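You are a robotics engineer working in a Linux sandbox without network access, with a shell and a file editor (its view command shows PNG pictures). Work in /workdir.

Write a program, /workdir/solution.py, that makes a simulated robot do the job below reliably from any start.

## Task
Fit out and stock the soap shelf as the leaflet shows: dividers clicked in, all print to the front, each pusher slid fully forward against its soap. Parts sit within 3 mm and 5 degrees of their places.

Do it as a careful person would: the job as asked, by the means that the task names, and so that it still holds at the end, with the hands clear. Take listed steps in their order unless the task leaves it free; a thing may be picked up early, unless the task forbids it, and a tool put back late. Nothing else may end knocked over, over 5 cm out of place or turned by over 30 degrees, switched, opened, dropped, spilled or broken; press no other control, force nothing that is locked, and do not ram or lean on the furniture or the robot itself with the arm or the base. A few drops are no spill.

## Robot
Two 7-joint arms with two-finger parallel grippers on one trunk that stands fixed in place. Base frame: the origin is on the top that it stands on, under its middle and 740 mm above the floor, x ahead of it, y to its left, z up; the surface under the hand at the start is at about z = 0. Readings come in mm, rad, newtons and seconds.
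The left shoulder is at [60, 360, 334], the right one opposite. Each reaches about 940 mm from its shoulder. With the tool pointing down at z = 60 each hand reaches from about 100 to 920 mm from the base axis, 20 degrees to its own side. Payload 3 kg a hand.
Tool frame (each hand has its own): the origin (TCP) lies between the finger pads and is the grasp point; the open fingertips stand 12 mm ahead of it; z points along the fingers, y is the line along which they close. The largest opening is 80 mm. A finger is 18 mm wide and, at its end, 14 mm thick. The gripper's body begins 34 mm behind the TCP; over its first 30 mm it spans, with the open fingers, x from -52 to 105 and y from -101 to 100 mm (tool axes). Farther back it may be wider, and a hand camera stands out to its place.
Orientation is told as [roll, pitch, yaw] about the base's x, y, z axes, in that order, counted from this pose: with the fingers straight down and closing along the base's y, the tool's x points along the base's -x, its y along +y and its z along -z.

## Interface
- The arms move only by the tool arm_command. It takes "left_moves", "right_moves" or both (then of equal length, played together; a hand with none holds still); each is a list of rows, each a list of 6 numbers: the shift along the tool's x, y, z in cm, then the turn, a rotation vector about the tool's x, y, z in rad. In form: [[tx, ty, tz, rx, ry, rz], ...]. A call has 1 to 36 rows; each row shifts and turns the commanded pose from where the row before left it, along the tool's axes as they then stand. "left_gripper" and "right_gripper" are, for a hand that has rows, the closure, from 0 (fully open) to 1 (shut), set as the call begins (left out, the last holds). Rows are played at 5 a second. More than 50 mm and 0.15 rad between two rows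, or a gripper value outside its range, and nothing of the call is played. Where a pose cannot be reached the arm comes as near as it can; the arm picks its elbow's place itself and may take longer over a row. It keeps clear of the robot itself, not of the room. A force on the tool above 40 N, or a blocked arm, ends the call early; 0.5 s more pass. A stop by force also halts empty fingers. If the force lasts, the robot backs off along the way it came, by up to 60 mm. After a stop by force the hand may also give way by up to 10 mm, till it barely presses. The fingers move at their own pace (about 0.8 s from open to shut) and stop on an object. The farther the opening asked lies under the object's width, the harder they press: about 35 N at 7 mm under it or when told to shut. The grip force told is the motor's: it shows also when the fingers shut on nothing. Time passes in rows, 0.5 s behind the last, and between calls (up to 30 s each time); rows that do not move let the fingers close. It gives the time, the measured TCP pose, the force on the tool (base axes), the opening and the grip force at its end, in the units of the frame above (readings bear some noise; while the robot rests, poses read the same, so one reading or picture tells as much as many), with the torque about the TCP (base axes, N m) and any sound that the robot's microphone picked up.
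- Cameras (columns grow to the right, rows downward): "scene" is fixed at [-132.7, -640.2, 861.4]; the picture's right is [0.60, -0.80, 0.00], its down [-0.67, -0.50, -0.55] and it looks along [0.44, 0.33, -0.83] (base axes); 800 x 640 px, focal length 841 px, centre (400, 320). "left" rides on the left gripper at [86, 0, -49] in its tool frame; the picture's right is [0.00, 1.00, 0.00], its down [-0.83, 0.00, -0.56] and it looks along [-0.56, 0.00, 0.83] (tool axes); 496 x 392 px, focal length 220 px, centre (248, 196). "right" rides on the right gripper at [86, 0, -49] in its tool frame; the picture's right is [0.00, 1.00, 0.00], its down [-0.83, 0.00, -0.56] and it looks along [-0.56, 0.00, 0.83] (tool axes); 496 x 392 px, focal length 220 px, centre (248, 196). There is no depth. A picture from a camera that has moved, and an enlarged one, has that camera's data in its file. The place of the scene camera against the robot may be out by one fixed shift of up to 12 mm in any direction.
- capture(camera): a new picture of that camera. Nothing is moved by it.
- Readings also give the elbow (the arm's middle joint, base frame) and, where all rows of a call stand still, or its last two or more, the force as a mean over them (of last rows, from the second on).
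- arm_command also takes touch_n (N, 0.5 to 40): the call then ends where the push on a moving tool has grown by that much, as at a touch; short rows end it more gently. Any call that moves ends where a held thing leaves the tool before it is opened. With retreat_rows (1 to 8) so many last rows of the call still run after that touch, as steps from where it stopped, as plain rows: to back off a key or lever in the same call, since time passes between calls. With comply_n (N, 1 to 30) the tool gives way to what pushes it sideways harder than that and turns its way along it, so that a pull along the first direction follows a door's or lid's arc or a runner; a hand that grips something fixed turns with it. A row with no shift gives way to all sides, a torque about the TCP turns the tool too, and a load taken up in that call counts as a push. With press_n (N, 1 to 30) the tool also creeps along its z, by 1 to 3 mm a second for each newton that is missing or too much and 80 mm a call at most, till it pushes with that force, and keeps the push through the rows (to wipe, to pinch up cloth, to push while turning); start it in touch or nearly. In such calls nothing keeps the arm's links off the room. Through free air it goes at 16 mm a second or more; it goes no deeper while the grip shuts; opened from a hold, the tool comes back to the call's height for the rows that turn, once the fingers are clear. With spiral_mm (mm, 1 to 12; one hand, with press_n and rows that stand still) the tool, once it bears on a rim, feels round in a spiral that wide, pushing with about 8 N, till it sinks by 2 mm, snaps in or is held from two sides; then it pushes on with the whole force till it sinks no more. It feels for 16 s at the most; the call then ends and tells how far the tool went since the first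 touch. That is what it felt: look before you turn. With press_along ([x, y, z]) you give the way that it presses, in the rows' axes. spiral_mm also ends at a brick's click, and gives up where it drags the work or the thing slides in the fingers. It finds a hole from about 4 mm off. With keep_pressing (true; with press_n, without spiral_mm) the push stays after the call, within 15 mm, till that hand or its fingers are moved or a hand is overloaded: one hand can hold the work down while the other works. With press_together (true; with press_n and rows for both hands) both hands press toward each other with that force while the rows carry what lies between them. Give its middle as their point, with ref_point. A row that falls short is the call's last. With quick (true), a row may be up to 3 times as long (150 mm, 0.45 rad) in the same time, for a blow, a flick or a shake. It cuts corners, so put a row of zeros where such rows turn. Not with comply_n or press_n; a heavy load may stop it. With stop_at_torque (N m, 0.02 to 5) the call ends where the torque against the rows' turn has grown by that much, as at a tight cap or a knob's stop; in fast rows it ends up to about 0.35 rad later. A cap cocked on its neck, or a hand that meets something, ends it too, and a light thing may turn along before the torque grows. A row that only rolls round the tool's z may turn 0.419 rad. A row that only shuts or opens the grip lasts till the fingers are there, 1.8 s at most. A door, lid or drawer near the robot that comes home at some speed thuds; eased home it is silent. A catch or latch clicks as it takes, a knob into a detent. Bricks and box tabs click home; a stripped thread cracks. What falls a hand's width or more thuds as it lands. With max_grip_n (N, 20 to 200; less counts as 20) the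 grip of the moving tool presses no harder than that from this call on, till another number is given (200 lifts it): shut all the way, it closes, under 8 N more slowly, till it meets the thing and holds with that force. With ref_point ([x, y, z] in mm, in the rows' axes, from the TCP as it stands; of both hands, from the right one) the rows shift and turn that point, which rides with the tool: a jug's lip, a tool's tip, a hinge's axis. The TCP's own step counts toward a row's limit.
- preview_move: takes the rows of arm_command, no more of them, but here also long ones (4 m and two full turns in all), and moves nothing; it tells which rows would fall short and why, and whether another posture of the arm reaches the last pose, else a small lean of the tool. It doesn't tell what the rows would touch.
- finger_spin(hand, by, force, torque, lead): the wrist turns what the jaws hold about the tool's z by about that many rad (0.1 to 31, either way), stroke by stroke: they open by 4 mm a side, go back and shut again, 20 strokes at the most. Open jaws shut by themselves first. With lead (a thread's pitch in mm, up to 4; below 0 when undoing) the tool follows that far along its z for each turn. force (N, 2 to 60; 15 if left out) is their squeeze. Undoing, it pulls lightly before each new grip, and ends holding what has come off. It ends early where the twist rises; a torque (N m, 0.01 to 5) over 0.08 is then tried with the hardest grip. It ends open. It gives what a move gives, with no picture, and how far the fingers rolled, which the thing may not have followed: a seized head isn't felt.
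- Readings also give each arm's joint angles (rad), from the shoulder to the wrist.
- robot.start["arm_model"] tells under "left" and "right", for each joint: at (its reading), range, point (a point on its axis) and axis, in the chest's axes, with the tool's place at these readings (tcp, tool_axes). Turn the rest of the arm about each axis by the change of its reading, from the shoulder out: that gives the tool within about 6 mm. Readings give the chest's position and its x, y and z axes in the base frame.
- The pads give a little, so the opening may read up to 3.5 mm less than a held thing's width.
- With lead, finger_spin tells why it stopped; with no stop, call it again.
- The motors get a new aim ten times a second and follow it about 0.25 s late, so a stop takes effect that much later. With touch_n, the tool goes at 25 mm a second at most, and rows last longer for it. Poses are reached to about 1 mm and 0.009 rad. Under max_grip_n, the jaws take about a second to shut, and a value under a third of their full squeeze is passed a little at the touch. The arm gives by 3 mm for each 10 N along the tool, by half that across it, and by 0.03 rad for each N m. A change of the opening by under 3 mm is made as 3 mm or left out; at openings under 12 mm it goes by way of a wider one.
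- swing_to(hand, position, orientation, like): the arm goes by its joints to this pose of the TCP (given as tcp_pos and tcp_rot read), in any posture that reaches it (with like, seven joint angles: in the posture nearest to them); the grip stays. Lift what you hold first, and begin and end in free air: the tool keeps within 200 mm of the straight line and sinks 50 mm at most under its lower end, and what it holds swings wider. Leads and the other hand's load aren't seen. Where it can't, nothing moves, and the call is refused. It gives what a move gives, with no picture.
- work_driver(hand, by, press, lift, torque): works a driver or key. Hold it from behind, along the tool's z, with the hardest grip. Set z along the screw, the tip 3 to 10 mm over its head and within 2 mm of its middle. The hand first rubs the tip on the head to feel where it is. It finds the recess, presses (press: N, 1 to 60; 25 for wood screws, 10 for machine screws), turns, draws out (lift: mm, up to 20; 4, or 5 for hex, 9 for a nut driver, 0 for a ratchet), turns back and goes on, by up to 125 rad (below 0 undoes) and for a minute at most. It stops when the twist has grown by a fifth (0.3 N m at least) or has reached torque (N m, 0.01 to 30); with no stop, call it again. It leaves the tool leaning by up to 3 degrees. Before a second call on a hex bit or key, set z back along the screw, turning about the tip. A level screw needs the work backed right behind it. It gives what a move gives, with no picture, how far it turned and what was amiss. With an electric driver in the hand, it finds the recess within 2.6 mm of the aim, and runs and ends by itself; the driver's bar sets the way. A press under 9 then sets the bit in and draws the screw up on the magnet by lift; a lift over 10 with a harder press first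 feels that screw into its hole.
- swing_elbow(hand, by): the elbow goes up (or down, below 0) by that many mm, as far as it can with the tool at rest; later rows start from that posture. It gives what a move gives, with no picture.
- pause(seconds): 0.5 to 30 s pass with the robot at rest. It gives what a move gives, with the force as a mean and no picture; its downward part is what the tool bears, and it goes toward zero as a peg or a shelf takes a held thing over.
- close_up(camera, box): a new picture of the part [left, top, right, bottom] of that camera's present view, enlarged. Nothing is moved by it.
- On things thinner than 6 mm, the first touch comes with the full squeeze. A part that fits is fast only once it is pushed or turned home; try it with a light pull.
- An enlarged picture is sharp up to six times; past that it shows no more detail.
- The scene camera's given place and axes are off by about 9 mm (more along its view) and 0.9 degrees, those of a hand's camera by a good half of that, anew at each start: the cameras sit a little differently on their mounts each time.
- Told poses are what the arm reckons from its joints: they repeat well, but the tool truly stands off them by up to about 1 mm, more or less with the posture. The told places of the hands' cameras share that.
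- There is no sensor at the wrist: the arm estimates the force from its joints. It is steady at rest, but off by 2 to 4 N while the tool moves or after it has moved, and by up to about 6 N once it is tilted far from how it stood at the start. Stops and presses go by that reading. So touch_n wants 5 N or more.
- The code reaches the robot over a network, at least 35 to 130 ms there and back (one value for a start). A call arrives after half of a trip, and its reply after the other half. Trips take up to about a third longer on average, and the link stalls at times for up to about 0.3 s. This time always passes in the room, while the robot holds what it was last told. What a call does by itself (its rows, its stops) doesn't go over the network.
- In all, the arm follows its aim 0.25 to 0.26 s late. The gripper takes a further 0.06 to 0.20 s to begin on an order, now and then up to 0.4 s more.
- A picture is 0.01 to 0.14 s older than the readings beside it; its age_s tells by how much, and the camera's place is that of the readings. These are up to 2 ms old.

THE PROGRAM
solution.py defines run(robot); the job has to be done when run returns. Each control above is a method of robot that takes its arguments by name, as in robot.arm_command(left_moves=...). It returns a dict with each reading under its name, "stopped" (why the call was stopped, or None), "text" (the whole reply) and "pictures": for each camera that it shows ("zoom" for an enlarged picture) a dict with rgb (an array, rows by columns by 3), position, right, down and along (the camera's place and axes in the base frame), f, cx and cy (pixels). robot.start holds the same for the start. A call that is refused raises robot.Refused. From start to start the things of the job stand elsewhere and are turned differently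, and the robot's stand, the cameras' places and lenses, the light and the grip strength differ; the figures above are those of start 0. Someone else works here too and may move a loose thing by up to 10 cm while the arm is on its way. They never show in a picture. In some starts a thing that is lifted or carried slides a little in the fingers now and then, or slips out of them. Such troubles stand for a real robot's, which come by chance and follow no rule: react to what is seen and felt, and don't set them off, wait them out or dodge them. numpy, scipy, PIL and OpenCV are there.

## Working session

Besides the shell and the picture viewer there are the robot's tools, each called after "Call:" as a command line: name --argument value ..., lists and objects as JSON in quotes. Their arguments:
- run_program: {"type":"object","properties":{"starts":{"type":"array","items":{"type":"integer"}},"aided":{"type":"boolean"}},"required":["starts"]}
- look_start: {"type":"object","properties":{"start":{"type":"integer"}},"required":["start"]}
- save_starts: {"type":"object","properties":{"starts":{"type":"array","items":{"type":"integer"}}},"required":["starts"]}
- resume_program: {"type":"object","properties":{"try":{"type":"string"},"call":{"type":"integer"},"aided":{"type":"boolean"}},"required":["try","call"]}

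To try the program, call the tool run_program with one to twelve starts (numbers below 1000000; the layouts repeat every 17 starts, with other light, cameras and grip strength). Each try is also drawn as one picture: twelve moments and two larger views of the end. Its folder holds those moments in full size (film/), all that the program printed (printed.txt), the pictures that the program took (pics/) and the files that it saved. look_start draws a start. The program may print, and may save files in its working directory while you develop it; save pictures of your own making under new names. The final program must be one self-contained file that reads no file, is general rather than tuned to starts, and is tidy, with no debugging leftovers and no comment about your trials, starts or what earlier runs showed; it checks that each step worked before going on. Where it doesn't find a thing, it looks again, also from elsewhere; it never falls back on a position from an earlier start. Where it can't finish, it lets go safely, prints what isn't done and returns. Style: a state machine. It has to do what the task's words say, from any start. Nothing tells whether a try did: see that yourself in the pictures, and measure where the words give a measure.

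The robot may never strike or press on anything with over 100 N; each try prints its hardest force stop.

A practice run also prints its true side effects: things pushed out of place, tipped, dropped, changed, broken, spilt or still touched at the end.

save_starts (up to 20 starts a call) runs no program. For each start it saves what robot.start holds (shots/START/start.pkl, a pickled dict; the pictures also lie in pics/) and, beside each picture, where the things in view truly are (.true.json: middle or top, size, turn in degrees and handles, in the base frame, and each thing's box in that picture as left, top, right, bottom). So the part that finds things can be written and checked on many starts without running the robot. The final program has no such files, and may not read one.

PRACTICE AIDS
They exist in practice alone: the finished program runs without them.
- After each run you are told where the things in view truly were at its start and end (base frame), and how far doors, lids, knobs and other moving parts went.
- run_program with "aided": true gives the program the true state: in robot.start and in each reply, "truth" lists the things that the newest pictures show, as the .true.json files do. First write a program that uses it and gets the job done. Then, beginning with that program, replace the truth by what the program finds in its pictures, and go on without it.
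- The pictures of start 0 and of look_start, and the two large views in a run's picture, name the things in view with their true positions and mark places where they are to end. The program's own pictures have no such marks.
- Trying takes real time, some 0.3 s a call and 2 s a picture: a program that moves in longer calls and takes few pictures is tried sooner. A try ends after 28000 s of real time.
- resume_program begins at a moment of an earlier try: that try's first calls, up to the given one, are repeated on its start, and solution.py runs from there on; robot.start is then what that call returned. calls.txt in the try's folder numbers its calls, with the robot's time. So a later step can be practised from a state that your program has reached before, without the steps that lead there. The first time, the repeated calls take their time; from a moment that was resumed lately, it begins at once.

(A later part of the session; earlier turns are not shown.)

```bash
cd /workdir; cat src/68_crew.py; sed -n 118,200p src/60_scene.py; sed -n 268,322p src/60_scene.py
```

```text
# ------------------------------------------------------------------------ both arms together

OUTLOOKS = (((430, 390, 0.6), (430, 100, 0.6)), ((400, 480, 0.2), (330, 200, 0.15)),
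            ((260, 330, -0.1), (540, 20, 0.75)))


class Crew:
    """The two arms among the things: how they get about, meet and look round."""

    def __init__(self, robot):
        self.arms = left, right = Arm(robot, 'left'), Arm(robot, 'right')
        left.other, right.other = right, left
        self.scene = Scene()
        self.unseen = [unseen(0, 440, -700, 700, 165), unseen(440, 740, -700, 700, 275)]

    def obstacles(self, *without):
        return self.scene.things(*without) + self.unseen

    def go(self, arm, path):
        """Bring the tool to the end of a path, in a posture from which rows can follow it back."""
        things = self.obstacles()
        postures, costs = Space(arm, things, arm.balls()).postures(path)
        costs = costs + 0.4 * np.linalg.norm(postures - arm.q, axis=1)
        for _ in range(4):
            if np.isfinite(costs).any():
                q = postures[costs.argmin()]
                if arm.travel(things, q, path[-1]) and (len(path) == 1 or arm.can_follow(path[-2::-1])):
                    return True
                costs[abs(postures - q).max(1) < 0.3] = np.inf
        return False

    def park(self, arm, busy_at=frame(400)):
        """Send an arm to rest; after the other one, should that be in its way."""
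        def rests(one):
            q = one.rest_for(busy_at)
            return abs(one.q - q).max() < 0.2 or one.travel(self.obstacles(), q, one.chain.tool_pose(q))

        if not (rests(arm) or rests(arm.other) and rests(arm)):
            raise Trouble(f'the {arm.side} arm finds no way to its rest')

    def visit(self, arm, poses):
        """Go to the first of these poses that the arm reaches with ease."""
        space = Space(arm, self.obstacles(), arm.balls())
        return any((space.postures([pose])[1] < 2.5).any() and self.go(arm, [pose]) for pose in poses)

    def back_off(self):
        """Take the hands apart if they are together, and up if they are among the things."""
        for arm in sorted(self.arms, key=lambda arm: arm.load is not None):
            if not arm.load and apart(arm.pose, arm.other.pose)[0] < 190:
                arm.glide(behind(arm.pose, 90), 15)
            from_body = min(((arm.pose[:3, 3] - one.chain.shoulder) * (1, 1, 0) for one in self.arms),
                            key=np.linalg.norm)
            for aside in (0, 5, 8, 15):
                missing = SAFE_Z - Space(arm, self.obstacles(), arm.balls()).lowest(arm.q[None])[0]
                if missing > 15:
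                    arm.glide(frame(*aside * unit(from_body)) @ arm.pose, touch_n=7)
                    arm.glide(above(arm.pose, min(30, missing)), 8)
                    arm.glide(raised(arm.pose, max(0, missing - 30)), 20)

    def meet(self, giver, tools):
        """Hold the load out, and bring the other hand behind one of these tool poses on it."""
        for q, pose, tool in meetings(giver, tools, self.obstacles())[:4]:
            self.park(giver.other, pose)
            if (giver.travel(self.obstacles(), q, pose)
                    and self.go(giver.other, path_from(giver.load.pose @ tool, 110, behind))):
                return True
        return False

    def look_over(self, outlooks):
        """Views of the whole table."""
        views = []
        for arm in sorted(self.arms, key=lambda arm: -arm.outward * arm.pose[1, 3]):
            self.park(arm)
        for arm in (arm for arm in self.arms if not arm.load):
            for x, y, pitch in outlooks:
                if self.go(arm, [frame(x, y * arm.outward, 480, pitch=pitch) @ FINGERS_DOWN]):
                    views += arm.look_widely()
            if arm.camera.table is None:
                arm.look().learn_table()
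            self.park(arm)
        return views

    def look_across(self, arm):
        """A view, if one can be had, of the flat side of a held plate from the other hand."""
        bearing = np.arctan2(arm.pose[1, 1], arm.pose[0, 1])
        poses = [viewpoint(arm.load.middle(), distance, bearing + swerve + side, lean)
                 for lean in (-35, -20) for swerve in (0.5, -0.5, 0, 0.9, -0.9)
                 for side in (0, np.pi) for distance in (300, 380)]
        if not self.visit(arm.other, poses):
            return []
        view = arm.other.look(arm.load.corners(12))
        self.park(arm.other, arm.pose)
        return [view]

    def look_round(self, point, distance, corners=None):
        """Views of a point from all sides, whole or enlarged to some corners."""
        views, yaws = [], [2.4, 0.8, -0.8, -2.4]
        for arm in sorted(self.arms, key=lambda arm: -arm.outward * point[1]):
            if not arm.load and len(views) < 3:
                self.park(arm.other, frame(*point))
                for yaw in sorted(yaws, key=lambda yaw: yaw * np.sign(yaw_of(arm.pose @ FINGERS_DOWN)),
                                  reverse=True):
                    poses = [viewpoint(point, distance + more, yaw + swerve, lean)
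                             for lean in (-15, 0, 20) for more in (0, 70) for swerve in (0, 0.4, -0.4)]
                    if self.visit(arm, poses):
                        views.append(arm.look(corners))
                        yaws.remove(yaw)
        DEV.views('round%04d' % DEV.count, views)  # dev
        return views

    def review(self, views, around, reach, just_found=None):
        """Note which parts near a point are lost. What seems gone from the shelf gets a closer look first."""
        scene = self.scene
        for part in scene.missing(views, around, reach, just_found):
            if part.host is not scene.shelf or scene.gone(
                    part, self.look_round(part.middle(), 270, part.corners(25)) or views):
                scene.lose(part)
                thing.flips = BOX.flips(Z)
                self.orient(thing, views)
        return pose is not None

    def orient(self, part, views):
        """Of the poses that look alike in outline, keep those that the print allows."""
        if len(part.flips) > 1:
            blocks = self.near(part.pose, part)
            scores = np.array([read_print(views, part, part.pose @ flip, blocks)
                               for flip in part.flips])
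            order = np.argsort(-np.nan_to_num(scores, nan=0.3), kind='stable')
            if scores[order[0]] > 0.45 and not scores[order[1]] > scores[order[0]] - 0.18:
                order = order[:1]
            elif np.isnan(scores).any():
                order = [k for k in order if not scores[k] < 0.3]
            DEV.log('   orient', part.name, scores, order)  # dev
            first = part.flips[order[0]]
            part.seat = part.seat @ first
            part.flips = [inverse(first) @ part.flips[k] for k in order]

    def lose(self, part, *also_at):
        part.last_seen = [part.pose, *also_at]
        part.seat = part.host = None

    def lost(self):
        return [part for part in self.parts if part.seat is None]

    def hunt(self, part, views, around, reach):
        """Look for a part in any attitude, and note its pose if it is there."""
        hunt = Hunt(views, part, self.things(part))
        pose = hunt.run(around, reach, part.last_seen) if views else None
        if pose is None and len(views) > 3:
            hunt.drop_dissenter(around, reach)
            pose = hunt.run(around, reach, part.last_seen)
        if pose is None:
            return False
        pose = part.shape.levelled(pose)
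        part.put(pose, None)
        flips = part.shape.flips(*((Z,) if part.shape in (DIVIDER, SIGN) else (X, Y, Z)))
        flips.sort(key=lambda flip: -np.trace((pose @ flip)[:3, :3].T @ part.last_seen[-1][:3, :3]))
        part.seat = pose @ flips[0]
        part.flips = [inverse(flips[0]) @ flip for flip in flips[:4 if part.shape in PRINTS else 1]]
        self.orient(part, views)
        DEV.found(part, part.pose)  # dev
        return True

    def sight(self, host, views, spread):
        """Correct the pose of the shelf or of a holder, and give it as seen; None if it isn't there.

        A shelf whose own edges are hidden is known by its dividers, or else taken to be unmoved.
        """
        contents, blocks = self.contents(host), self.near(host.pose, host)
        if host is self.shelf:
            blocks += blocks_of(self.pushers + contents)
            dividers = [part for part in contents if part.shape is DIVIDER]
            fit = steady_fit(views, SHELF, host.pose, spread, blocks)
            if fit.visible < 150 and dividers:
                fit = steady_fit(views, Group(dividers), host.pose, spread, blocks + blocks_of([host]))
            if fit.visible < 100:
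                DEV.log('   shelf hidden')  # dev
                return host.pose
        elif host is self.stand:
            fit = Fit(views, STAND, host.pose, spread, blocks + blocks_of(contents))
        else:
            fit = Fit(views, Group(contents), host.pose, spread, blocks + blocks_of([host]))
        DEV.fit(host.name, fit)  # dev
        if fit.support < 0.6:
            return None
        seen = on_table(fit.pose)
        shift = abs(apply(seen, host.shape.corners) - host.corners(0)).max()
        host.seat = between(host.seat, seen, 0.3) if host is self.shelf and shift < 6 else seen
        return fit.pose

    def pose_of(self, part, views, shift, turn_by):
        """The pose near the known one at which a resting part is seen; None if it isn't there."""
        if part.host is self.stand:    # edge-on from above, the sign is better known by its stand
            seen = self.sight(self.stand, views, (shift, shift, 1, 0, 0, turn_by))
            return None if seen is None else part.pose
        vertical = abs(part.pose[2, :3])
        spread = np.r_[shift + (1.5 - shift) * vertical, 0.03 + (turn_by - 0.03) * vertical]
        fit = Fit(views, part.shape, part.pose, spread, self.near(part.pose, part), part.shape.middle)
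        DEV.fit('resting ' + part.name, fit)  # dev
        return part.shape.levelled(fit.pose) if fit.support > 0.5 else None
        return True

    def gone(self, part, views):
        """Whether the pictures show the place where a part should be, but not its edges and paint.

        A divider that has toppled leaves its paint there, so only its edges count.
        """
        others, lean = self.near(part.pose, part), MOST_LEAN.get(part.shape)
        spread = (1.5, 2, 1.5, 0.03, lean, 0.03) if lean and part.host else (4, 4, 2, 0.06, 0.06, 0.08)
        fit = Fit(views, part.shape, part.pose, spread, others, (0, 0, 10))
        if fit.visible < 0.3 * len(part.shape.points):
            return False
        if part.shape is DIVIDER:
            DEV.fit('review ' + part.name, fit)  # dev
            return fit.support < 0.6
        paint = np.concatenate([likeness(view, part)[view.render(part.shape.placed(fit.pose))[0]
                                                     < view.render(others + view.hands)[0]] for view in views])
        DEV.fit('review ' + part.name, fit, len(views) == 1 or fit.support < 0.5)  # dev
        DEV.log('   paint %.2f' % paint.mean())  # dev
        return fit.support + paint.sum() / (len(paint) + 1) < 0.95

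    def lean_of(self, part, shelf, view):
        """How far the top of a plate stands behind the middle of its slot, by its paint from above.

        None if that is more than the slot allows.
        """
        seated = shelf @ part.seat
        others = self.near(seated, part)
        votes, depth = 2 * view.cue(paints_of(part)[0]) - 1, view.render(others + view.hands)[0]
        poses = [seated @ frame(z=10, pitch=lean) @ frame(z=-10)
                 for lean in np.linspace(-1.5, 1.5, 61) * MOST_LEAN[part.shape]]
        pose = max(poses, key=lambda pose: votes[view.render(part.shape.placed(pose))[0] < depth].sum())
        lean = apply(inverse(seated) @ pose, part.shape.height * Z)[0]
        DEV.fit('lean ' + part.name, Fit([view], part.shape, seated, (0.5, 1.5, 0.7, 0.005, 0.2, 0.01), others, (0, 0, 10)))  # dev
        DEV.log('   LEAN', part.name, '%.1f mm' % lean, 'true', (DEV.true_of(part) or {}).get('tilt'))  # dev
        return None if pose is poses[0] or pose is poses[-1] else lean

    def missing(self, views, around, reach, just_found):
        """Bring the holders near a point up to date, and give the parts that seem to have left their pose."""
        def within(thing):
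            return np.linalg.norm(thing.pose[:2, 3] - around[:2]) < reach

        for host in filter(within, (self.shelf, self.rack, self.holder, self.stand)):
            contents = self.contents(host)
            if (contents or host is self.shelf) and self.sight(host, views, (10, 10, 1, 0, 0, 0.08)) is None:
                others = self.near(host.pose, host) + blocks_of(contents)
                DEV.fit('body ' + host.name, Fit(views, host.shape, host.pose, (4, 4, 1, 0, 0, 0.03), others))  # dev
                if Fit(views, host.shape, host.pose, (4, 4, 1, 0, 0, 0.03), others).support < 0.62:
                    self.find(host, views, ground_round(host.pose[:3, 3]))
        loose = [part for part in self.parts if part.stands() and part is not just_found
                 and (part.shape, part.host) != (DIVIDER, self.shelf)]
        return [part for part in loose if within(part) and self.gone(part, views)]

    def name_tickets(self, views):
        """Give each ticket in the holder the flavour whose colour it shows."""
```

```bash
cd /workdir; cat src/45_fallen.py; sed -n 40,205p src/65_plans.py
```

```text
AGAINST = -1.2                     # the vote of a pixel that does not look like the part


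def paints_of(thing):
    """The paints that a thing shows, its own first."""
    return {DIVIDER: ['white', 'slate'], STOP: ['slate', 'white'], SIGN: ['red', 'white', 'rose'],
            BOX: [thing.flavour, 'white', 'slate'], TICKET: [thing.flavour, 'white'],
            PUSHER: ['orange', 'red'], RACK: [], HOLDER: [], STAND: []
            }.get(thing.shape, ['white', 'slate'])


def likeness(view, part):
    """A picture of how much each pixel looks like a part's paint, or like the pale print on it."""
    paint = view.cue(paints_of(part)[0])
    if part.shape not in PRINTS:
        return paint
    return np.maximum(paint, view.cue('pale') * cv2.dilate(paint, np.ones((15, 15), np.uint8)))


class Hunt:
    """The search for a part in any pose, by the patches of its paint that nothing else explains."""

    def __init__(self, views, part, things):
        self.views, self.shape = list(views), part.shape
        self.blocks, self.table = blocks_of(things), table_under(things)
        self.maps = [self.votes(view, part, things) for view in views]

    def votes(self, view, part, things):
        """Pictures of the known things' depth, and of what speaks for (+1) or against the part."""
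        paint, owners = paints_of(part)[0], [t for t in things for _ in t.shape.blocks]
        depth, number = view.render(self.blocks + view.hands)
        hands = len(view.hands)
        alike = [paint in paints_of(t) for t in owners] + [True] * hands + [False]
        printed = [(t.shape in (LEAFLET, ARM_BASE) and part.shape is not SIGN)
                   or (t.shape, t.flavour) == (BOX, paint) for t in owners]
        printed = np.array(printed + [False] * (hands + 1))
        surface = np.array([k + 1 if t.shape is SHELF else 0 for k, t in enumerate(owners)]
                           + [0] * (hands + 1))
        patches = view.patches()
        counts = np.zeros((patches.max() + 1, len(surface)))
        np.add.at(counts, (patches, surface[number]), np.array(alike)[number])
        explained = counts.max(1) > 0.75 * np.bincount(patches.ravel())
        nearest = ndimage.distance_transform_edt(patches == 0, return_indices=True)[1]
        news = np.float32(~explained[patches[tuple(nearest)]] & ~printed[number]
                          & (view.render([self.table])[1] == 0))
        own = view.cue(paint)
        if part.shape is DIVIDER:      # its sides take on the table's tone when it stands
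            own = ramp(own, 0.05, 0.45)
        elif part.shape is not STOP:
            print_on_it = cv2.dilate(own * news, np.ones((15, 15), np.uint8)) * view.cue('white')
            own = np.maximum(view.cue('whole ' + paint), print_on_it)
        return cv2.erode(depth, np.ones((3, 3), np.uint8)), own * (1 - AGAINST * news) + AGAINST

    def lookup(self, k, local, votes):
        """The votes at points in a camera's frame, and whether the points are in sight."""
        view, z = self.views[k], np.maximum(local[..., 2], 1)
        u, v = ((local[..., j] * np.float32(view.f) / z + np.float32(view.centre[j] + 0.5)) for j in (0, 1))
        inside = (u > 0) & (u < view.size[0]) & (v > 0) & (v < view.size[1])
        pixel = np.int32(v * inside) * view.size[0] + np.int32(u * inside)
        return votes.ravel()[pixel], inside & (z < self.maps[k][0].ravel()[pixel] + 3)

    def blurred(self, width, around):
        """The pictures of the votes, smoothed over so many mm at that point."""
        return [cv2.GaussianBlur(votes, (0, 0), np.clip(
                    width * view.f / np.linalg.norm(around - view.pose[:3, 3]), 0.5, 12))
                for view, (_, votes) in zip(self.views, self.maps)]

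    def poll(self, around, reach):
        """A grid of points over the table, and for each view its votes on them and which it sees."""
        grid = np.mgrid[-reach:reach:7, -reach:reach:7, 2:120:9].reshape(3, -1).T + around * (1, 1, 0)
        grid = grid[Solids([self.table]).distance(grid * (1, 1, 0)) < 10]
        votes, sights = np.zeros((2, len(self.views), len(grid)), np.float32)
        for k, picture in enumerate(self.blurred(5, around)):
            votes[k], sights[k] = self.lookup(k, np.float32(apply(inverse(self.views[k].pose), grid)), picture)
        return grid, votes * sights, sights

    def drop_dissenter(self, around, reach):
        """Leave out the view that alone speaks against the likeliest point, as glare may make it do."""
        _, votes, sights = self.poll(around, reach)
        worth = ((votes.sum(0) - votes + AGAINST) / (sights.sum(0) - sights + 1)).max(1)
        DEV.log('   dissenter', worth)  # dev
        del self.views[worth.argmax()], self.maps[worth.argmax()]

    def seeds(self, around, reach, count):
        """The points in space that most of the views speak for."""
        grid, votes, sights = self.poll(around, reach)
        worth, found = (votes.sum(0) + AGAINST) / (sights.sum(0) + 1), []
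        for _ in range(count):
            best = grid[worth.argmax()]
            found.append(best)
            worth[np.linalg.norm(grid - best, axis=1) < 28] = -9
        return np.array(found)

    def worth(self, rots, middles, blurred, solids):
        """How much the votes speak for each pose, less for hiding, sinking in or floating."""
        points, normals = self.shape.skin
        points, total, shown = points - np.float32(self.shape.middle), 0, 0
        normals = normals / (len(blurred) * abs(normals).sum(0).max() / 2)
        for k, votes in enumerate(blurred):
            seat = np.float32(inverse(self.views[k].pose))
            turned, shifts = (seat[:3, :3] @ rots).swapaxes(1, 2), np.float32(apply(seat, middles))
            area = np.maximum(-times(turned, unit(shifts)) @ normals.T, 0)
            vote, sight = self.lookup(k, points @ turned + shifts[:, None], votes)
            total, shown = total + (area * vote * sight).sum(1), shown + (area * sight).sum(1)
        outer = np.r_[points[::6], np.float32(self.shape.corners - self.shape.middle) * 0.9]
        outer = outer @ rots.swapaxes(1, 2) + middles[:, None]
        gap = np.minimum(solids.distance(outer), outer[..., 2])
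        return (total - 0.3 * ramp(shown, 0.1, 0)
                - 0.03 * np.clip(-gap, 0, 3).mean(1) - 0.01 * np.maximum(gap.min(1) - 5, 0))

    def roam(self, seed, solids):
        """Poses that start in all attitudes at a seed and improve by ever smaller random steps."""
        random, size = np.random.default_rng(0), np.linalg.norm(self.shape.high - self.shape.low)
        square = Rotation.create_group('O').as_matrix()[random.integers(24, size=1600)]
        rots = np.float32(np.r_[turn(Z, random.uniform(0, 7, 1600)) @ square,
                                Rotation.from_quat(random.normal(size=(800, 4))).as_matrix()])
        middles = np.float32(seed + random.normal(0, size / 8, (2400, 3)) * (1, 1, 0.3))
        for scale in (1, 0.8, 0.6, 0.45, 0.3, 0.2, 0.15, 0.1, 0.05, 0.03):
            keep, brood = int(3 + 40 * scale), int(min(30 / scale, 100))
            blurred = self.blurred(4 * scale, seed)
            best = np.argsort(-self.worth(rots, middles, blurred, solids))[:keep]
            noise = random.normal(0, scale, (keep * brood, 6)) * (random.random((keep * brood, 6)) < 0.5)
            noise[::brood] = 0
            turns = np.float32(Rotation.from_rotvec(noise[:, 3:] * 0.35).as_matrix())
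            rots = turns @ rots[best].repeat(brood, 0)
            middles = middles[best].repeat(brood, 0) + np.float32(noise[:, :3] * size / 7)
            worth = self.worth(rots, middles, blurred, solids).reshape(keep, brood)
            best = worth.argmax(1) + brood * np.arange(keep)
            rots, middles = rots[best], middles[best]
        poses = np.tile(np.eye(4), (len(rots), 1, 1))
        poses[:, :3, :3], poses[:, :3, 3] = orthonormal(np.float64(rots)), middles
        return list(poses @ frame(*-self.shape.middle))

    def run(self, around, reach, guesses):
        """The likeliest pose near a point or at one of the guesses, or None if none is likely."""
        shape, seeds = self.shape, self.seeds(around, reach, 4)
        spots = np.array([*seeds, *(pose[:3, 3] for pose in guesses)])
        near = Solids(self.blocks).gaps(spots).min(0) < np.linalg.norm(shape.high - shape.low)
        solids = Solids([self.table] + list(itertools.compress(self.blocks, near)))
        poses = [pose for seed in seeds for pose in self.roam(seed, solids)[:2]]
        if shape is STOP:
            poses += [pose @ frame(y=23, z=23, roll=np.pi / 2) for pose in poses[::2]]
        fits = [Fit(self.views, shape, pose, (5, 5, 5, 0.12, 0.12, 0.12), self.blocks, shape.middle)
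                for pose in poses + guesses]
        poses = np.float32([fit.pose @ frame(*shape.middle) for fit in fits])
        worth = self.worth(poses[:, :3, :3], poses[:, :3, 3], self.blurred(0.3, seeds[0]), solids)
        support = np.array([fit.support for fit in fits])
        DEV.log('   hunt', [(round(float(s), 2), round(float(f), 2)) for s, f in zip(worth, support)])  # dev
        guessed = np.arange(len(fits)) >= len(fits) - len(guesses)
        worth[guessed & (worth > -0.2) & (worth < 0.1)] = 0.1
        likely = (worth > 0.02) & (support > np.interp(worth, (0, 0.15, 0.3, 1), (0.82, 0.76, 0.59, 0.45)))
        best = (worth + support + likely).argmax()
        DEV.fit('hunt', fits[best])  # dev
        return fits[best].pose if likely[best] else None
PINCH_OVERLAPS = {13: 0.5, 8: 0.7, 5: 1, 2.6: 2}      # how far the fingers reach over a part: its cost
OVERLAPS = {TICKET: {13: 0, 9: 1, 5: 2, 4: 2.5}, BOX: {24: 0, 17: 1}, STOP: {21: 0, 15: 0.8, 10: 1.8},
            SIGN: {21: 0, 15: 0.8, 10: 1.8}, DIVIDER: {21: 0, 15: 0.8, 10: 1.8, 6: 4}}


class Grip:
    """One way of holding a part: the tool's pose in the part's frame, and the openings it needs.

    Grips of one kind differ only by a shift. A pinch takes a plate that lies flat by its edges.
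    """

    def __init__(self, tool, width, overlap, kind, cost, pinch, edgewise):
        self.tool, self.width, self.overlap = tool, width, overlap
        self.kind, self.cost, self.pinch, self.edgewise = kind, cost, pinch, edgewise
        self.wide, self.loose = (width + 14, width + 9) if width < 10 else (width + 16, width + 7)

    def at(self, seat):
        """This grip as it has turned out, with the part at that seat in the hand."""
        grip = copy.copy(self)
        grip.tool, grip.kind = inverse(seat), ('as it is', *self.kind)
        return grip

    def squared(self, seat):
        """A part's seat in the hand after the fingers have squared it up between them."""
        return nudge(step_of(seat @ self.tool) * (1, 0, 1, 0, 1, 0)) @ inverse(self.tool)


def block_grips(shape, block, up, across):
    """Grips that come onto one face of a block and close along one of its axes."""
    limits = np.reshape(block, (3, 2))
    face = np.eye(4)
    face[:3, :3] = np.column_stack([np.cross(up, across), across, -up])
    length, width, depth = np.diff(limits)[:, 0] @ abs(face[:3, :3])
    face[:3, 3] = limits.mean(1) + up * depth / 2
    pinch, edgewise = depth < 10, shape is not BOX and width > 10
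    overlaps = PINCH_OVERLAPS if pinch else OVERLAPS[shape]
    leans = (5, 10, 17, 26) if shape is TICKET and not pinch else (12, 24, 36)
    if length < 10:
        asides = (6,) * (shape is TICKET)
    else:
        asides = (25, 50) if length > 100 else (length / 2 - 7 if pinch else length / 4,)
    leans, asides = ((0, *values, *np.negative(values)) for values in (leans, asides))
    for overlap, lean, aside in itertools.product(overlaps, leans, asides):
        tip = overlap - pinch * 9 * abs(np.sin(np.radians(lean)))
        if tip > 0.5:
            along, askew = (0, aside) if length < 10 else (aside, 0)
            tool = face @ frame(along, 0, tip, pitch=np.radians(lean)) @ frame(askew, 0, -12)
            cost = (overlaps[overlap] + abs(lean) / (5 if overlap < 3 else 18)
                    + abs(aside) / min(15, 2 * length) + 2 * (width > 55)
                    + 1.5 * (edgewise != (shape is TICKET)))
            grip = Grip(tool, round(width), overlap, (*up, *across, lean), cost, pinch, edgewise)
            grip.label = '%s/%s o%g l%d a%d' % (*('zyx.XYZ'[int(v @ (1, 2, 3)) + 3] for v in (up, across)), overlap, lean, aside)  # dev
            yield grip


@functools.cache
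def grips(shape):
    """All the ways in which a part may be held, the best liked first."""
    blocks = [(-72, 72, -1.5, 1.5, 2, 52)] if shape is DIVIDER else shape.blocks
    axes = [*np.eye(3), *-np.eye(3)]
    every = [grip for block, up, across in itertools.product(blocks, axes, axes)
             if up @ across == 0 and np.subtract(block[1::2], block[0::2]) @ abs(across) < 60
             for grip in block_grips(shape, block, up, across)]
    if len(shape.blocks) > 1 or shape is BOX:
        every = [g for g in every if gap(shape, [np.eye(4)], [(hand_shape(g.width + 5), g.tool)]) > 2]
    return sorted(every, key=lambda grip: grip.cost)


@functools.cache
def hands_agree(giving, taking):
    """Whether one hand can take a part from the other, and that one then draw back."""
    if giving.tool[:3, 2] @ taking.tool[:3, 2] > 0.55:
        return False
    giver, taker = hand_shape(giving.loose), hand_shape(taking.wide)
    return (gap(taker, [behind(taking.tool, back) for back in (0, 15, 35)], [(giver, giving.tool)]) > 4
            and gap(giver, [behind(giving.tool, back) for back in (15, 35)], [(taker, taking.tool)]) > 4)


def hand_room(things, tool, opening, heights):
    """The least gap between the hand, at some heights over a tool pose, and the table and things."""
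    hand, poses = hand_shape(opening), [above(tool, height) for height in heights]
    near = [(t.shape, t.pose) for t in things
            if Solids(t.shape.placed(t.pose)).distance(tool[:3, 3] + 50 * Z) < 170]
    return min(hand.foot(poses[0]), gap(hand, poses, near) if near else np.inf)


Way = collections.namedtuple('Way', 'cost path opening aim')     # an empty hand's path out from its work


def by_cost(entries):
    return sorted(entries, key=lambda entry: entry[0])


def crowding(tool):
    """A cost for a hand so near the base of an arm that the robot may not let it go there."""
    x, y, z = apply(tool, HAND_GUARD[:, :3]).T
    from_base = np.linalg.norm([x - 65.4, abs(y) - 352.6, np.maximum(z - 125, 0)], axis=0) - 90
    return 10 * ramp((from_base - HAND_GUARD[:, 3]).min(), 6, -6)


def nudges(seat, side):
    """Costs and tool poses at which the shut fingers touch the top of a ticket from one side."""
    below_top = 5 * (side < 0)
    for lean, roll, swerve, aside, yaw in itertools.product(
            (0.1, 0.2, 0.3, 0.4), (0, 0.25, -0.25, 0.45, -0.45), (0, 0.3, -0.3, 0.6, -0.6),
            (0, 14, -14), (0, np.pi)):
        touch = seat @ frame(0, aside, TICKET.height - below_top, 0, -lean, roll) @ frame(yaw=swerve)
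        yield (3 * (lean + abs(roll) + abs(swerve)) + abs(aside) / 14,
               touch @ frame(10.5 * side, -14 * side * np.sign(swerve), 7 + below_top, yaw) @ FINGERS_DOWN)


def free_shifts(part, things):
    """Costs and shifts by which a part can slide: the more they bring it into the open, the better."""
    solids, hull = Solids(blocks_of(things)), apply(part.pose, part.shape.hull)
    for bearing in np.arange(24) * np.pi / 12:
        lengths = np.arange(4, 141, 4)
        shifts = lengths[:, None] * turn(Z, bearing)[:, 0]
        room, middles = solids.distance(hull + shifts[:, None]).min(1), part.middle() + shifts
        free = np.minimum.accumulate(room) > min(solids.distance(hull).min(), 1) - 0.7
        costs = (3 * ramp(room, 50, 0) + 4 * ramp(solids.distance(middles * (1, 1, 0) + 70 * Z), 110, 20)
                 + np.maximum(np.linalg.norm(middles - (300, 0, 0), axis=1) - 250, 0) / 25
                 + lengths / 100 + 4 * ramp(lengths, 60, 10))
        yield from zip(costs[free][4::5], shifts[free][4::5])


def touches(part, random):
    """Costs, tool poses and openings at which a corner of a finger rests on top of a part.

    An open hand reaches farther to the side than a shut one.
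    """
    points, normals = part.shape.skin
    tops = apply(part.pose, points[unit(normals) @ part.pose[2, :3] > 0.5])
    for opening, most_roll in ((0, 0.45), (78, 0.25)):
        tips = np.array(list(itertools.product((-9, 9), (-14 - opening / 2, 14 + opening / 2), (12,))))
        for top in random.choice(tops, 15000):
            yaw, pitch, roll = random.uniform(-1, 1, 3) * (np.pi, 0.85, most_roll)
            tool = frame(0, 0, 0, yaw, pitch, roll) @ FINGERS_DOWN
            tool[:3, 3] = top - min(apply(tool, tips), key=lambda tip: tip[2])
            off_middle = np.linalg.norm(top - part.middle()) / np.ptp(tops, axis=0).max()
            cost = 2 * (abs(pitch) + abs(roll)) + top[2] / 15 + 4 * off_middle + crowding(tool)
            yield cost + (opening > 0) * (1.5 + 2 * ramp(abs(roll), 0.06, 0)), tool, opening


def drags(part, things, random):
    """Ways for a fingertip to draw a part along. The aim of each is its start and its shift."""
    shifts = by_cost(free_shifts(part, things))
    things = [t for t in things if Solids(t.shape.placed(t.pose)).distance(part.middle()) < 320]
    for cost, start, opening in by_cost(touches(part, random)):
        if shifts and all(hand_room(things, start, opening, (height,)) > 2 for height in (0, 30, 70)):
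            for more, shift in shifts:
                path = [frame(*share * shift) @ start for share in np.linspace(1, 0, 8)]
                if (crowding(path[0]) <= crowding(start)
                        and hand_room(things, path[0], opening, (0, 30, 70)) > 2
                        and all(hand_room(things, pose, opening, (0,)) > 2 for pose in path)):
                    path += path_from(start, 80)[1:]
                    yield Way(cost + 2 * more, path, opening, (start, frame(*shift)))
                    break


Leg = collections.namedtuple('Leg', 'cost arm grip opening short lift')
HAND_OVER_COST, PASSES = 6.0, (1, 2, 3)


class Planner:
    """The ways of bringing a part to its place: in one hand, or passed from hand to hand.
```

```bash
cd /workdir; sed -n 440,600p runs/068_start530/calls.txt | cut -c1-130 | awk 'NR%1==0' | head -150; echo; sed -n 570,625p runs/068_start516/calls.txt | cut -c1-150
```

```text
440 850.0 s capture
441 852.0 s swing_to
442 853.9 s swing_to
443 855.8 s swing_to
444 857.8 s swing_to
445 859.5 s swing_to
446 861.3 s swing_to
447 861.4 s capture
448 863.2 s swing_to
449 865.0 s swing_to
450 866.8 s swing_to
451 866.8 s capture
452 868.5 s swing_to
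453 870.1 s swing_to
454 870.2 s capture
455 875.0 s swing_to
456 875.1 s close_up
457 877.0 s swing_to
458 878.8 s swing_to
459 878.9 s close_up
460 880.7 s swing_to
461 882.4 s swing_to
462 884.1 s swing_to
463 884.2 s close_up
464 886.4 s swing_to
465 888.3 s swing_to
466 890.2 s swing_to
467 892.0 s swing_to
468 893.9 s swing_to
469 895.8 s swing_to
470 897.0 s swing_to
471 897.0 s close_up
472 926.3 s swing_to
473 928.2 s swing_to
474 930.2 s swing_to
475 932.1 s swing_to
476 934.1 s arm_command
477 936.6 s swing_to
478 938.4 s swing_to
479 940.0 s swing_to
480 941.5 s swing_to
481 941.6 s preview_move
482 946.4 s arm_command
483 948.7 s arm_command
484 949.8 s arm_command
485 953.2 s arm_command
486 955.7 s arm_command
487 956.9 s arm_command
488 958.7 s arm_command
489 959.8 s arm_command
490 961.6 s swing_to
491 964.3 s swing_to
492 966.9 s swing_to
493 968.9 s swing_to
494 970.8 s swing_to
495 972.7 s swing_to
496 974.2 s swing_to
497 974.3 s capture
498 976.1 s swing_to
499 977.8 s swing_to
500 979.5 s swing_to
501 981.3 s swing_to
502 983.0 s swing_to
503 984.8 s swing_to
504 986.5 s swing_to
505 986.5 s capture
506 988.3 s swing_to
507 990.1 s swing_to
508 991.9 s swing_to
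509 992.0 s capture
510 993.7 s swing_to
511 995.4 s swing_to
512 995.5 s capture
513 999.7 s swing_to
514 999.8 s close_up
515 1001.5 s swing_to
516 1003.1 s swing_to
517 1003.2 s close_up
518 1005.0 s swing_to
519 1006.8 s swing_to
520 1008.6 s swing_to
521 1008.7 s close_up
522 1010.6 s swing_to
523 1012.4 s swing_to
524 1014.3 s swing_to
525 1016.2 s swing_to
526 1018.1 s swing_to
527 1020.0 s swing_to
528 1020.1 s close_up
529 1039.7 s swing_to
530 1041.5 s swing_to
531 1043.3 s swing_to
532 1045.1 s swing_to
533 1046.9 s swing_to

570 926.4 s close_up
571 927.8 s arm_command
572 930.2 s arm_command
573 932.4 s arm_command
574 934.5 s arm_command
575 936.7 s arm_command
576 939.0 s swing_to
577 939.1 s close_up
578 942.0 s arm_command
579 944.8 s swing_to
580 946.4 s swing_to
581 947.5 s swing_to
582 949.1 s swing_to
583 951.5 s swing_to
584 953.0 s swing_to
585 954.9 s swing_to
586 954.9 s preview_move
587 955.0 s close_up
588 957.6 s arm_command
589 957.7 s close_up
590 959.1 s arm_command
591 961.5 s arm_command
592 963.9 s arm_command
593 966.1 s arm_command
594 968.3 s arm_command
595 969.2 s swing_to
596 971.1 s swing_to
597 973.0 s swing_to
598 974.8 s swing_to
599 976.5 s swing_to
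600 976.6 s close_up
601 978.5 s swing_to
602 980.2 s swing_to
603 982.0 s swing_to
604 983.5 s swing_to
605 985.8 s swing_to
606 987.9 s swing_to
607 988.0 s preview_move
608 988.1 s close_up
609 988.2 s close_up
610 991.5 s arm_command
611 992.7 s arm_command
612 995.2 s arm_command
613 996.6 s arm_command
614 998.4 s swing_to
615 1000.8 s swing_to
616 1002.4 s swing_to
617 1004.0 s swing_to
618 1005.5 s swing_to
619 1007.5 s swing_to
620 1009.4 s swing_to
621 1011.4 s swing_to
622 1013.4 s swing_to
623 1013.4 s capture
624 1015.3 s swing_to
625 1017.1 s swing_to
```

```bash
cd /workdir; ls dev; cat build.py; sed -n 205,338p src/65_plans.py; sed -n 1,40p src/65_plans.py; sed -n 12,58p src/60_scene.py
```

```text
brief.sh
calonly.txt
e1.py
e2.py
e3.py
e40.py
e41.py
e42.py
e43.py
e44.py
e45.py
e60.py
ed.py
ends.py
endsheet.py
fake.py
hooks.py
lastpics.py
meas.py
mont.py
off.py
p1.py
res.sh
seats.py
show.py
snap.py
t1.py
t10.py
t100.py
t101.py
t102.py
t103.py
t104.py
t105.py
t106.py
t107.py
t108.py
t109.py
t11.py
t110.py
t111.py
t112.py
t113.py
t114.py
t115.py
t116.py
t117.py
t118.py
t119.py
t12.py
t120.py
t121.py
t122.py
t123.py
t124.py
t125.py
t13.py
t130.py
t131.py
t132.py
t133.py
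t134.py
t14.py
t140.py
t141.py
t2.py
t20.py
t21.py
t22.py
t23.py
t24.py
t25.py
t26.py
t27.py
t28.py
t29.py
t3.py
t30.py
t31.py
t32.py
t33.py
t34.py
t35.py
t36.py
t37.py
t4.py
t40.py
t41.py
t42.py
t43.py
t44.py
t45.py
t46.py
t46b.py
t47.py
t48.py
t49.py
t5.py
t50.py
t51.py
t6.py
t60.py
t61.py
t62.py
t63.py
t64.py
t65.py
t66.py
t67.py
t68.py
t69.py
t7.py
t70.py
t71.py
t8.py
t80.py
t81.py
t82.py
t83.py
t84.py
t85.py
t86.py
t87.py
t88.py
t89.py
t9.py
t90.py
t91.py
t92.py
t93.py
t94.py
t95.py
t96.py
t97.py
t98.py
t99.py
x1.py
x2.py
x3.py
x4.py
x40.py
x5.py
x6.py
x7.py
x8.py
x9.py
import glob,sys,re
final=len(sys.argv)>1 and sys.argv[1]=='final'
parts=[open(f).read() for f in sorted(glob.glob('/workdir/src/*.py'))]
if final:
    s=''.join(l for l in ''.join(parts).splitlines(True) if not l.rstrip().endswith('# dev'))
else:
    s=''.join(parts)+open('/workdir/dev/hooks.py').read()+'\n'+'\n'.join(sys.argv[1:])+'\n'
compile(s,'solution.py','exec'); open('/workdir/solution.py','w').write(s); print(len(s.splitlines()),'lines')

    A leg is one hand's work at one end, 'take' or 'give'. Where the fingers have no room beside a
    seated ticket, they give it so many mm short of its seat.
    """

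    def __init__(self, arms, busy, things, part, goal, rim, barred):
        self.arms, self.busy, self.things, self.part, self.barred = arms, busy, things, part, barred
        self.poses = {'take': part.pose, 'give': goal}
        lies_on = part.host.shape.height if part.stands() and part.host else part.shape.foot(part.pose)
        self.rims = {'take': lies_on, 'give': rim}
        self.fits, self.efforts, self.best_legs = {}, {}, {}

    def fit(self, end, grip):
        """Cost, opening and shortfall with which the hand has room at one end; None if it has none."""
        tool = self.poses[end] @ grip.tool
        if tool[2, 2] > -0.62:
            return None
        if end == 'take':
            for penalty, opening in ((0, grip.wide), (1.5, grip.loose)):
                room = hand_room(self.things, tool, opening, (2.5 * grip.pinch, 12, 25, 50, 75))
                if room > 1.8:
                    return penalty + 3 * ramp(room, 8, 2), opening, 0
        elif hand_room(self.things, tool, grip.loose, (7 * (self.part.shape is TICKET), 30, 60)) > 0.8:
            short = next(s for s in range(8) if hand_room(self.things, tool, grip.loose, (s,)) > 0.8)
            return short / 3, grip.loose, short
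        return None

    def leg(self, end, arm, grip):
        if (end, arm, grip.kind) in self.barred:
            return None
        if (end, grip) not in self.fits:
            self.fits[end, grip] = self.fit(end, grip)
        if self.fits[end, grip] is None:
            return None
        cost, opening, short = self.fits[end, grip]
        key, pose, shape = (end, arm, grip.kind, grip.overlap), self.poses[end], self.part.shape
        if key not in self.efforts:
            space = Space(arm, self.things, arm.balls(grip.wide, shape, inverse(grip.tool)),
                          arm.other.rest_for(pose))
            self.efforts[key] = space.lift(pose @ grip.tool, shape.foot(pose), self.rims[end])
        effort, lift = self.efforts[key]
        if lift is None:
            return None
        return Leg(cost + effort + crowding(pose @ grip.tool), arm, grip, opening, short, lift)

    def direct(self):
        """The cost and the legs of the best way in one hand."""
        best = np.inf, []
        for grip, arm in itertools.product(grips(self.part.shape), self.arms):
            cost, legs = grip.cost + 0.4 * (arm is not self.busy), []
            for end in ('take', 'give'):
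                tilted = (self.poses['give'] @ grip.tool)[2, 2] > -0.62
                leg = None if tilted or cost + 1 > best[0] else self.leg(end, arm, grip)
                cost, legs = cost + (leg.cost if leg else np.inf), legs + [leg]
            if cost < best[0]:
                best = cost, legs
        return best

    def legs(self, end, arm):
        """The best legs of an arm at one end."""
        if (end, arm) not in self.best_legs:
            found = self.best_legs[end, arm] = []
            for grip in grips(self.part.shape):
                if len(found) >= 30 and grip.cost > found[0][0] + 1:
                    break
                leg = self.leg(end, arm, grip)
                if leg:
                    bisect.insort(found, (grip.cost + leg.cost, leg), key=lambda entry: entry[0])
        return self.best_legs[end, arm][:40]

    def onward(self, arm, grip, passes):
        """The cost and the legs of the best way from a hold to the place with so many hand-overs."""
        def agrees(taking):
            return ('pass', grip.kind, taking.kind) not in self.barred and hands_agree(grip, taking)

        if not self.legs('give', arm.other if passes % 2 else arm):
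            return np.inf, []
        if passes == 1:
            return next(((HAND_OVER_COST + cost, [leg]) for cost, leg in self.legs('give', arm.other)
                         if agrees(leg.grip)), (np.inf, []))
        for firm in (g for g in grips(self.part.shape) if g.kind[-1] == 0 and g.overlap > 7 and agrees(g)):
            cost, legs = self.onward(arm.other, firm, passes - 1)
            if legs:
                return HAND_OVER_COST + firm.cost + cost, [Leg(0, arm.other, firm, firm.wide, 0, 0), *legs]
        return np.inf, []

    def relayed(self):
        """The cost and the legs of the best way with hand-overs."""
        takes = by_cost(entry for arm in self.arms for entry in self.legs('take', arm))
        best = np.inf, []
        for passes, (cost, leg) in itertools.product(PASSES, takes):
            if cost + HAND_OVER_COST * passes + 1 < best[0]:
                more, legs = self.onward(leg.arm, leg.grip, passes)
                if cost + more < best[0]:
                    best = cost + more, [leg] + legs
        return best


def viewpoint(target, distance, yaw, lean):
    """The tool pose from which the camera has a point in the clear part of its view."""
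    pose = frame(yaw=yaw, pitch=np.radians(lean)) @ FINGERS_DOWN
    pose[:3, 3] = target - pose[:3, :3] @ ((86, 0, -49) + distance * np.array([-0.34, 0, 0.94]))
    return pose


def meetings(giver, tools, things):
    """Poses of a held part at which the other hand can come to one of these tool poses on it.

    Each is given as the giver's posture and pose and that tool pose, the most comfortable first.
    """
    random, taker, own = np.random.default_rng(0), giver.other, inverse(giver.load.seat)
    solids, found = Solids(blocks_of(things)), []
    things = things + [unseen(0, 740, -700, 700, 80)]
    for _ in range(400):
        tool = tools[random.integers(len(tools))]
        half = np.arccos(np.clip(own[:3, 2] @ tool[:3, 2], -1, 1)) / 2
        facing = turn(X, np.array([-half, half]) * giver.outward) @ -Z
        rot = Rotation.align_vectors(facing, [own[:3, 2], tool[:3, 2]] + random.normal(0, 0.05, (2, 3)))[0]
        pose = frame(*random.uniform((280, -200, 200), (480, 200, 350)),
                     *random.uniform(-1, 1, 3) * (0.9, 0.6, 0.7))
        pose = pose @ nudge(np.r_[0, 0, 0, rot.as_rotvec()]) @ frame(*-giver.load.shape.middle)
        giver_space = Space(giver, things, giver.balls(), taker.rest_for(pose))
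        postures, costs = giver_space.postures(path_from(pose @ own, 90, behind)[::-1])
        if len(costs):
            q = postures[costs.argmin()]
            taker_space = Space(taker, things, taker.balls(), q)
            more = taker_space.postures(path_from(pose @ tool, 110, behind))[1].min(initial=np.inf)
            over_things = ramp(solids.distance(pose[:3, 3] * (1, 1, 0)), 120, 0)
            if np.isfinite(more):
                found.append((costs.min() + more + 2 * over_things + pose[2, 3] / 80, q, pose @ own, tool))
        if len(found) == 12:
            break
    DEV.log('   meetings', _, [round(float(f[0]), 1) for f in found])  # dev
    return [entry[1:] for entry in by_cost(found)]


# ------------------------------------------------------------------- the leaflet and the grips

class Place:
    """Where the leaflet wants a part: its seat in the shelf, and the height at which it enters."""

    def __init__(self, name, shape, x, y, z, rim, flavour=None):
        self.name, self.shape, self.flavour = name, shape, flavour
        self.seat, self.rim, self.part = frame(x, y, z), rim, None

    def takes(self, part):
        return (part.shape, part.flavour) == (self.shape, self.flavour)

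    def fill(self, part, shelf):
        self.part, part.seat, part.host = part, self.seat, shelf

    def filled(self):
        return self.part is not None and self.part.seat is self.seat


def leaflet_steps():
    """The places in the leaflet's order. Within one list the order is free."""
    def boxes(x, which):
        return [Place(f'{which} {f} soap', BOX, x, y, RUNNER_Z, 64, f) for f, y in LANE_Y.items()]

    def tickets(*flavours):
        return [Place(f'{f} ticket', TICKET, TICKET_X, LANE_Y[f], SEAT_Z, STRIP_Z, f)
                for f in flavours]

    return [[Place('divider', DIVIDER, 0, y, SEAT_Z, RAIL_Z) for y in DIVIDER_Y],
            [Place('front stop', STOP, STOP_X, y, SEAT_Z, RAIL_Z) for y in LANE_Y.values()],
            boxes(LANE_FRONT + 20, 'first'), boxes(LANE_FRONT + 76, 'second'),
            [Place(f'{f} pusher', PUSHER, LANE_FRONT + 64, y, RUNNER_Z, None, f)
             for f, y in LANE_Y.items()],
            tickets('rose', 'ocean'), tickets('lemon'),
            [Place('sign', SIGN, SIGN_X, 0, SEAT_Z, RAIL_Z)]]


PINCH_OVERLAPS = {13: 0.5, 8: 0.7, 5: 1, 2.6: 2}      # how far the fingers reach over a part: its cost
class Scene:
    """All that is known of the things on the table, and how they are found in pictures."""

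    def __init__(self):
        self.shelf = Thing('shelf', SHELF, None)
        self.leaflet = Thing('leaflet', LEAFLET, None)
        self.rack = Thing('rack', RACK, None)
        self.holder = Thing('holder', HOLDER, None)
        self.stand = Thing('stand', STAND, None)
        self.pushers = [Thing(f'{f} pusher', PUSHER, frame(PUSHER_HOME, y, RUNNER_Z), self.shelf, f)
                        for f, y in LANE_Y.items()]
        self.boxes = [Thing(f'{f} soap', BOX, None, None, f) for f in FLAVOURS * 2]
        self.parts = self.boxes + [Thing('sign', SIGN, frame(z=STORED_Z), self.stand)]
        self.parts += [Thing('divider', DIVIDER, frame(0, y, STORED_Z), self.rack)
                       for y in (-54, -18, 18, 54)]
        self.parts += [Thing('front stop', STOP, frame(x, 0, STORED_Z), self.holder)
                       for x in (20, 60, 100)]
        self.parts += [Thing('ticket', TICKET, frame(x, 0, STORED_Z), self.holder)
                       for x in (-100, -60, -20)]
        self.fixtures = [Thing('post', POST, frame()), Thing('boom', BOOM, frame(z=105, pitch=-0.227)),
                         Thing('wall', Shape([(0, 50, -900, 900, 0, 900)], spacing=500), frame(WALL_X))]
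        self.fixtures += [Thing('arm base', ARM_BASE, frame(60, y)) for y in (360, -360)]
        self.likeliest = None          # the spot that looked most like the thing last looked for

    def things(self, *without):
        """The things whose place is known and that no hand holds."""
        every = [self.shelf, self.leaflet, self.rack, self.holder, self.stand]
        every += self.fixtures + self.pushers + self.parts
        return [t for t in every if t not in without and t.host not in without and t.stands()]

    def contents(self, host):
        return [part for part in self.parts if part.host is host]

    def near(self, pose, *without):
        """Blocks of the things that may hide something at this pose."""
        held = [part for part in self.parts if part.held() and part not in without]
        return blocks_of(t for t in self.things(*without) + held
                         if np.linalg.norm(t.pose[:2, 3] - pose[:2, 3]) < 350)

    def vacant(self, ground, *without):
        """The cells of the ground that other things do not take up."""
        taken = [(t.pose, t.shape.bounds + (0, 0, 0, 0, -50, 50)) for t in self.things(*without)
                 if t.host is None and t.name not in ('post', 'boom', 'leaflet')]
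        if self.leaflet.stands():
            taken.append((self.leaflet.pose @ inverse(LEAFLET_SEAT), (0, 400, -210, 210, 0, 50)))
        return ground.clear_of(taken, 8)
```

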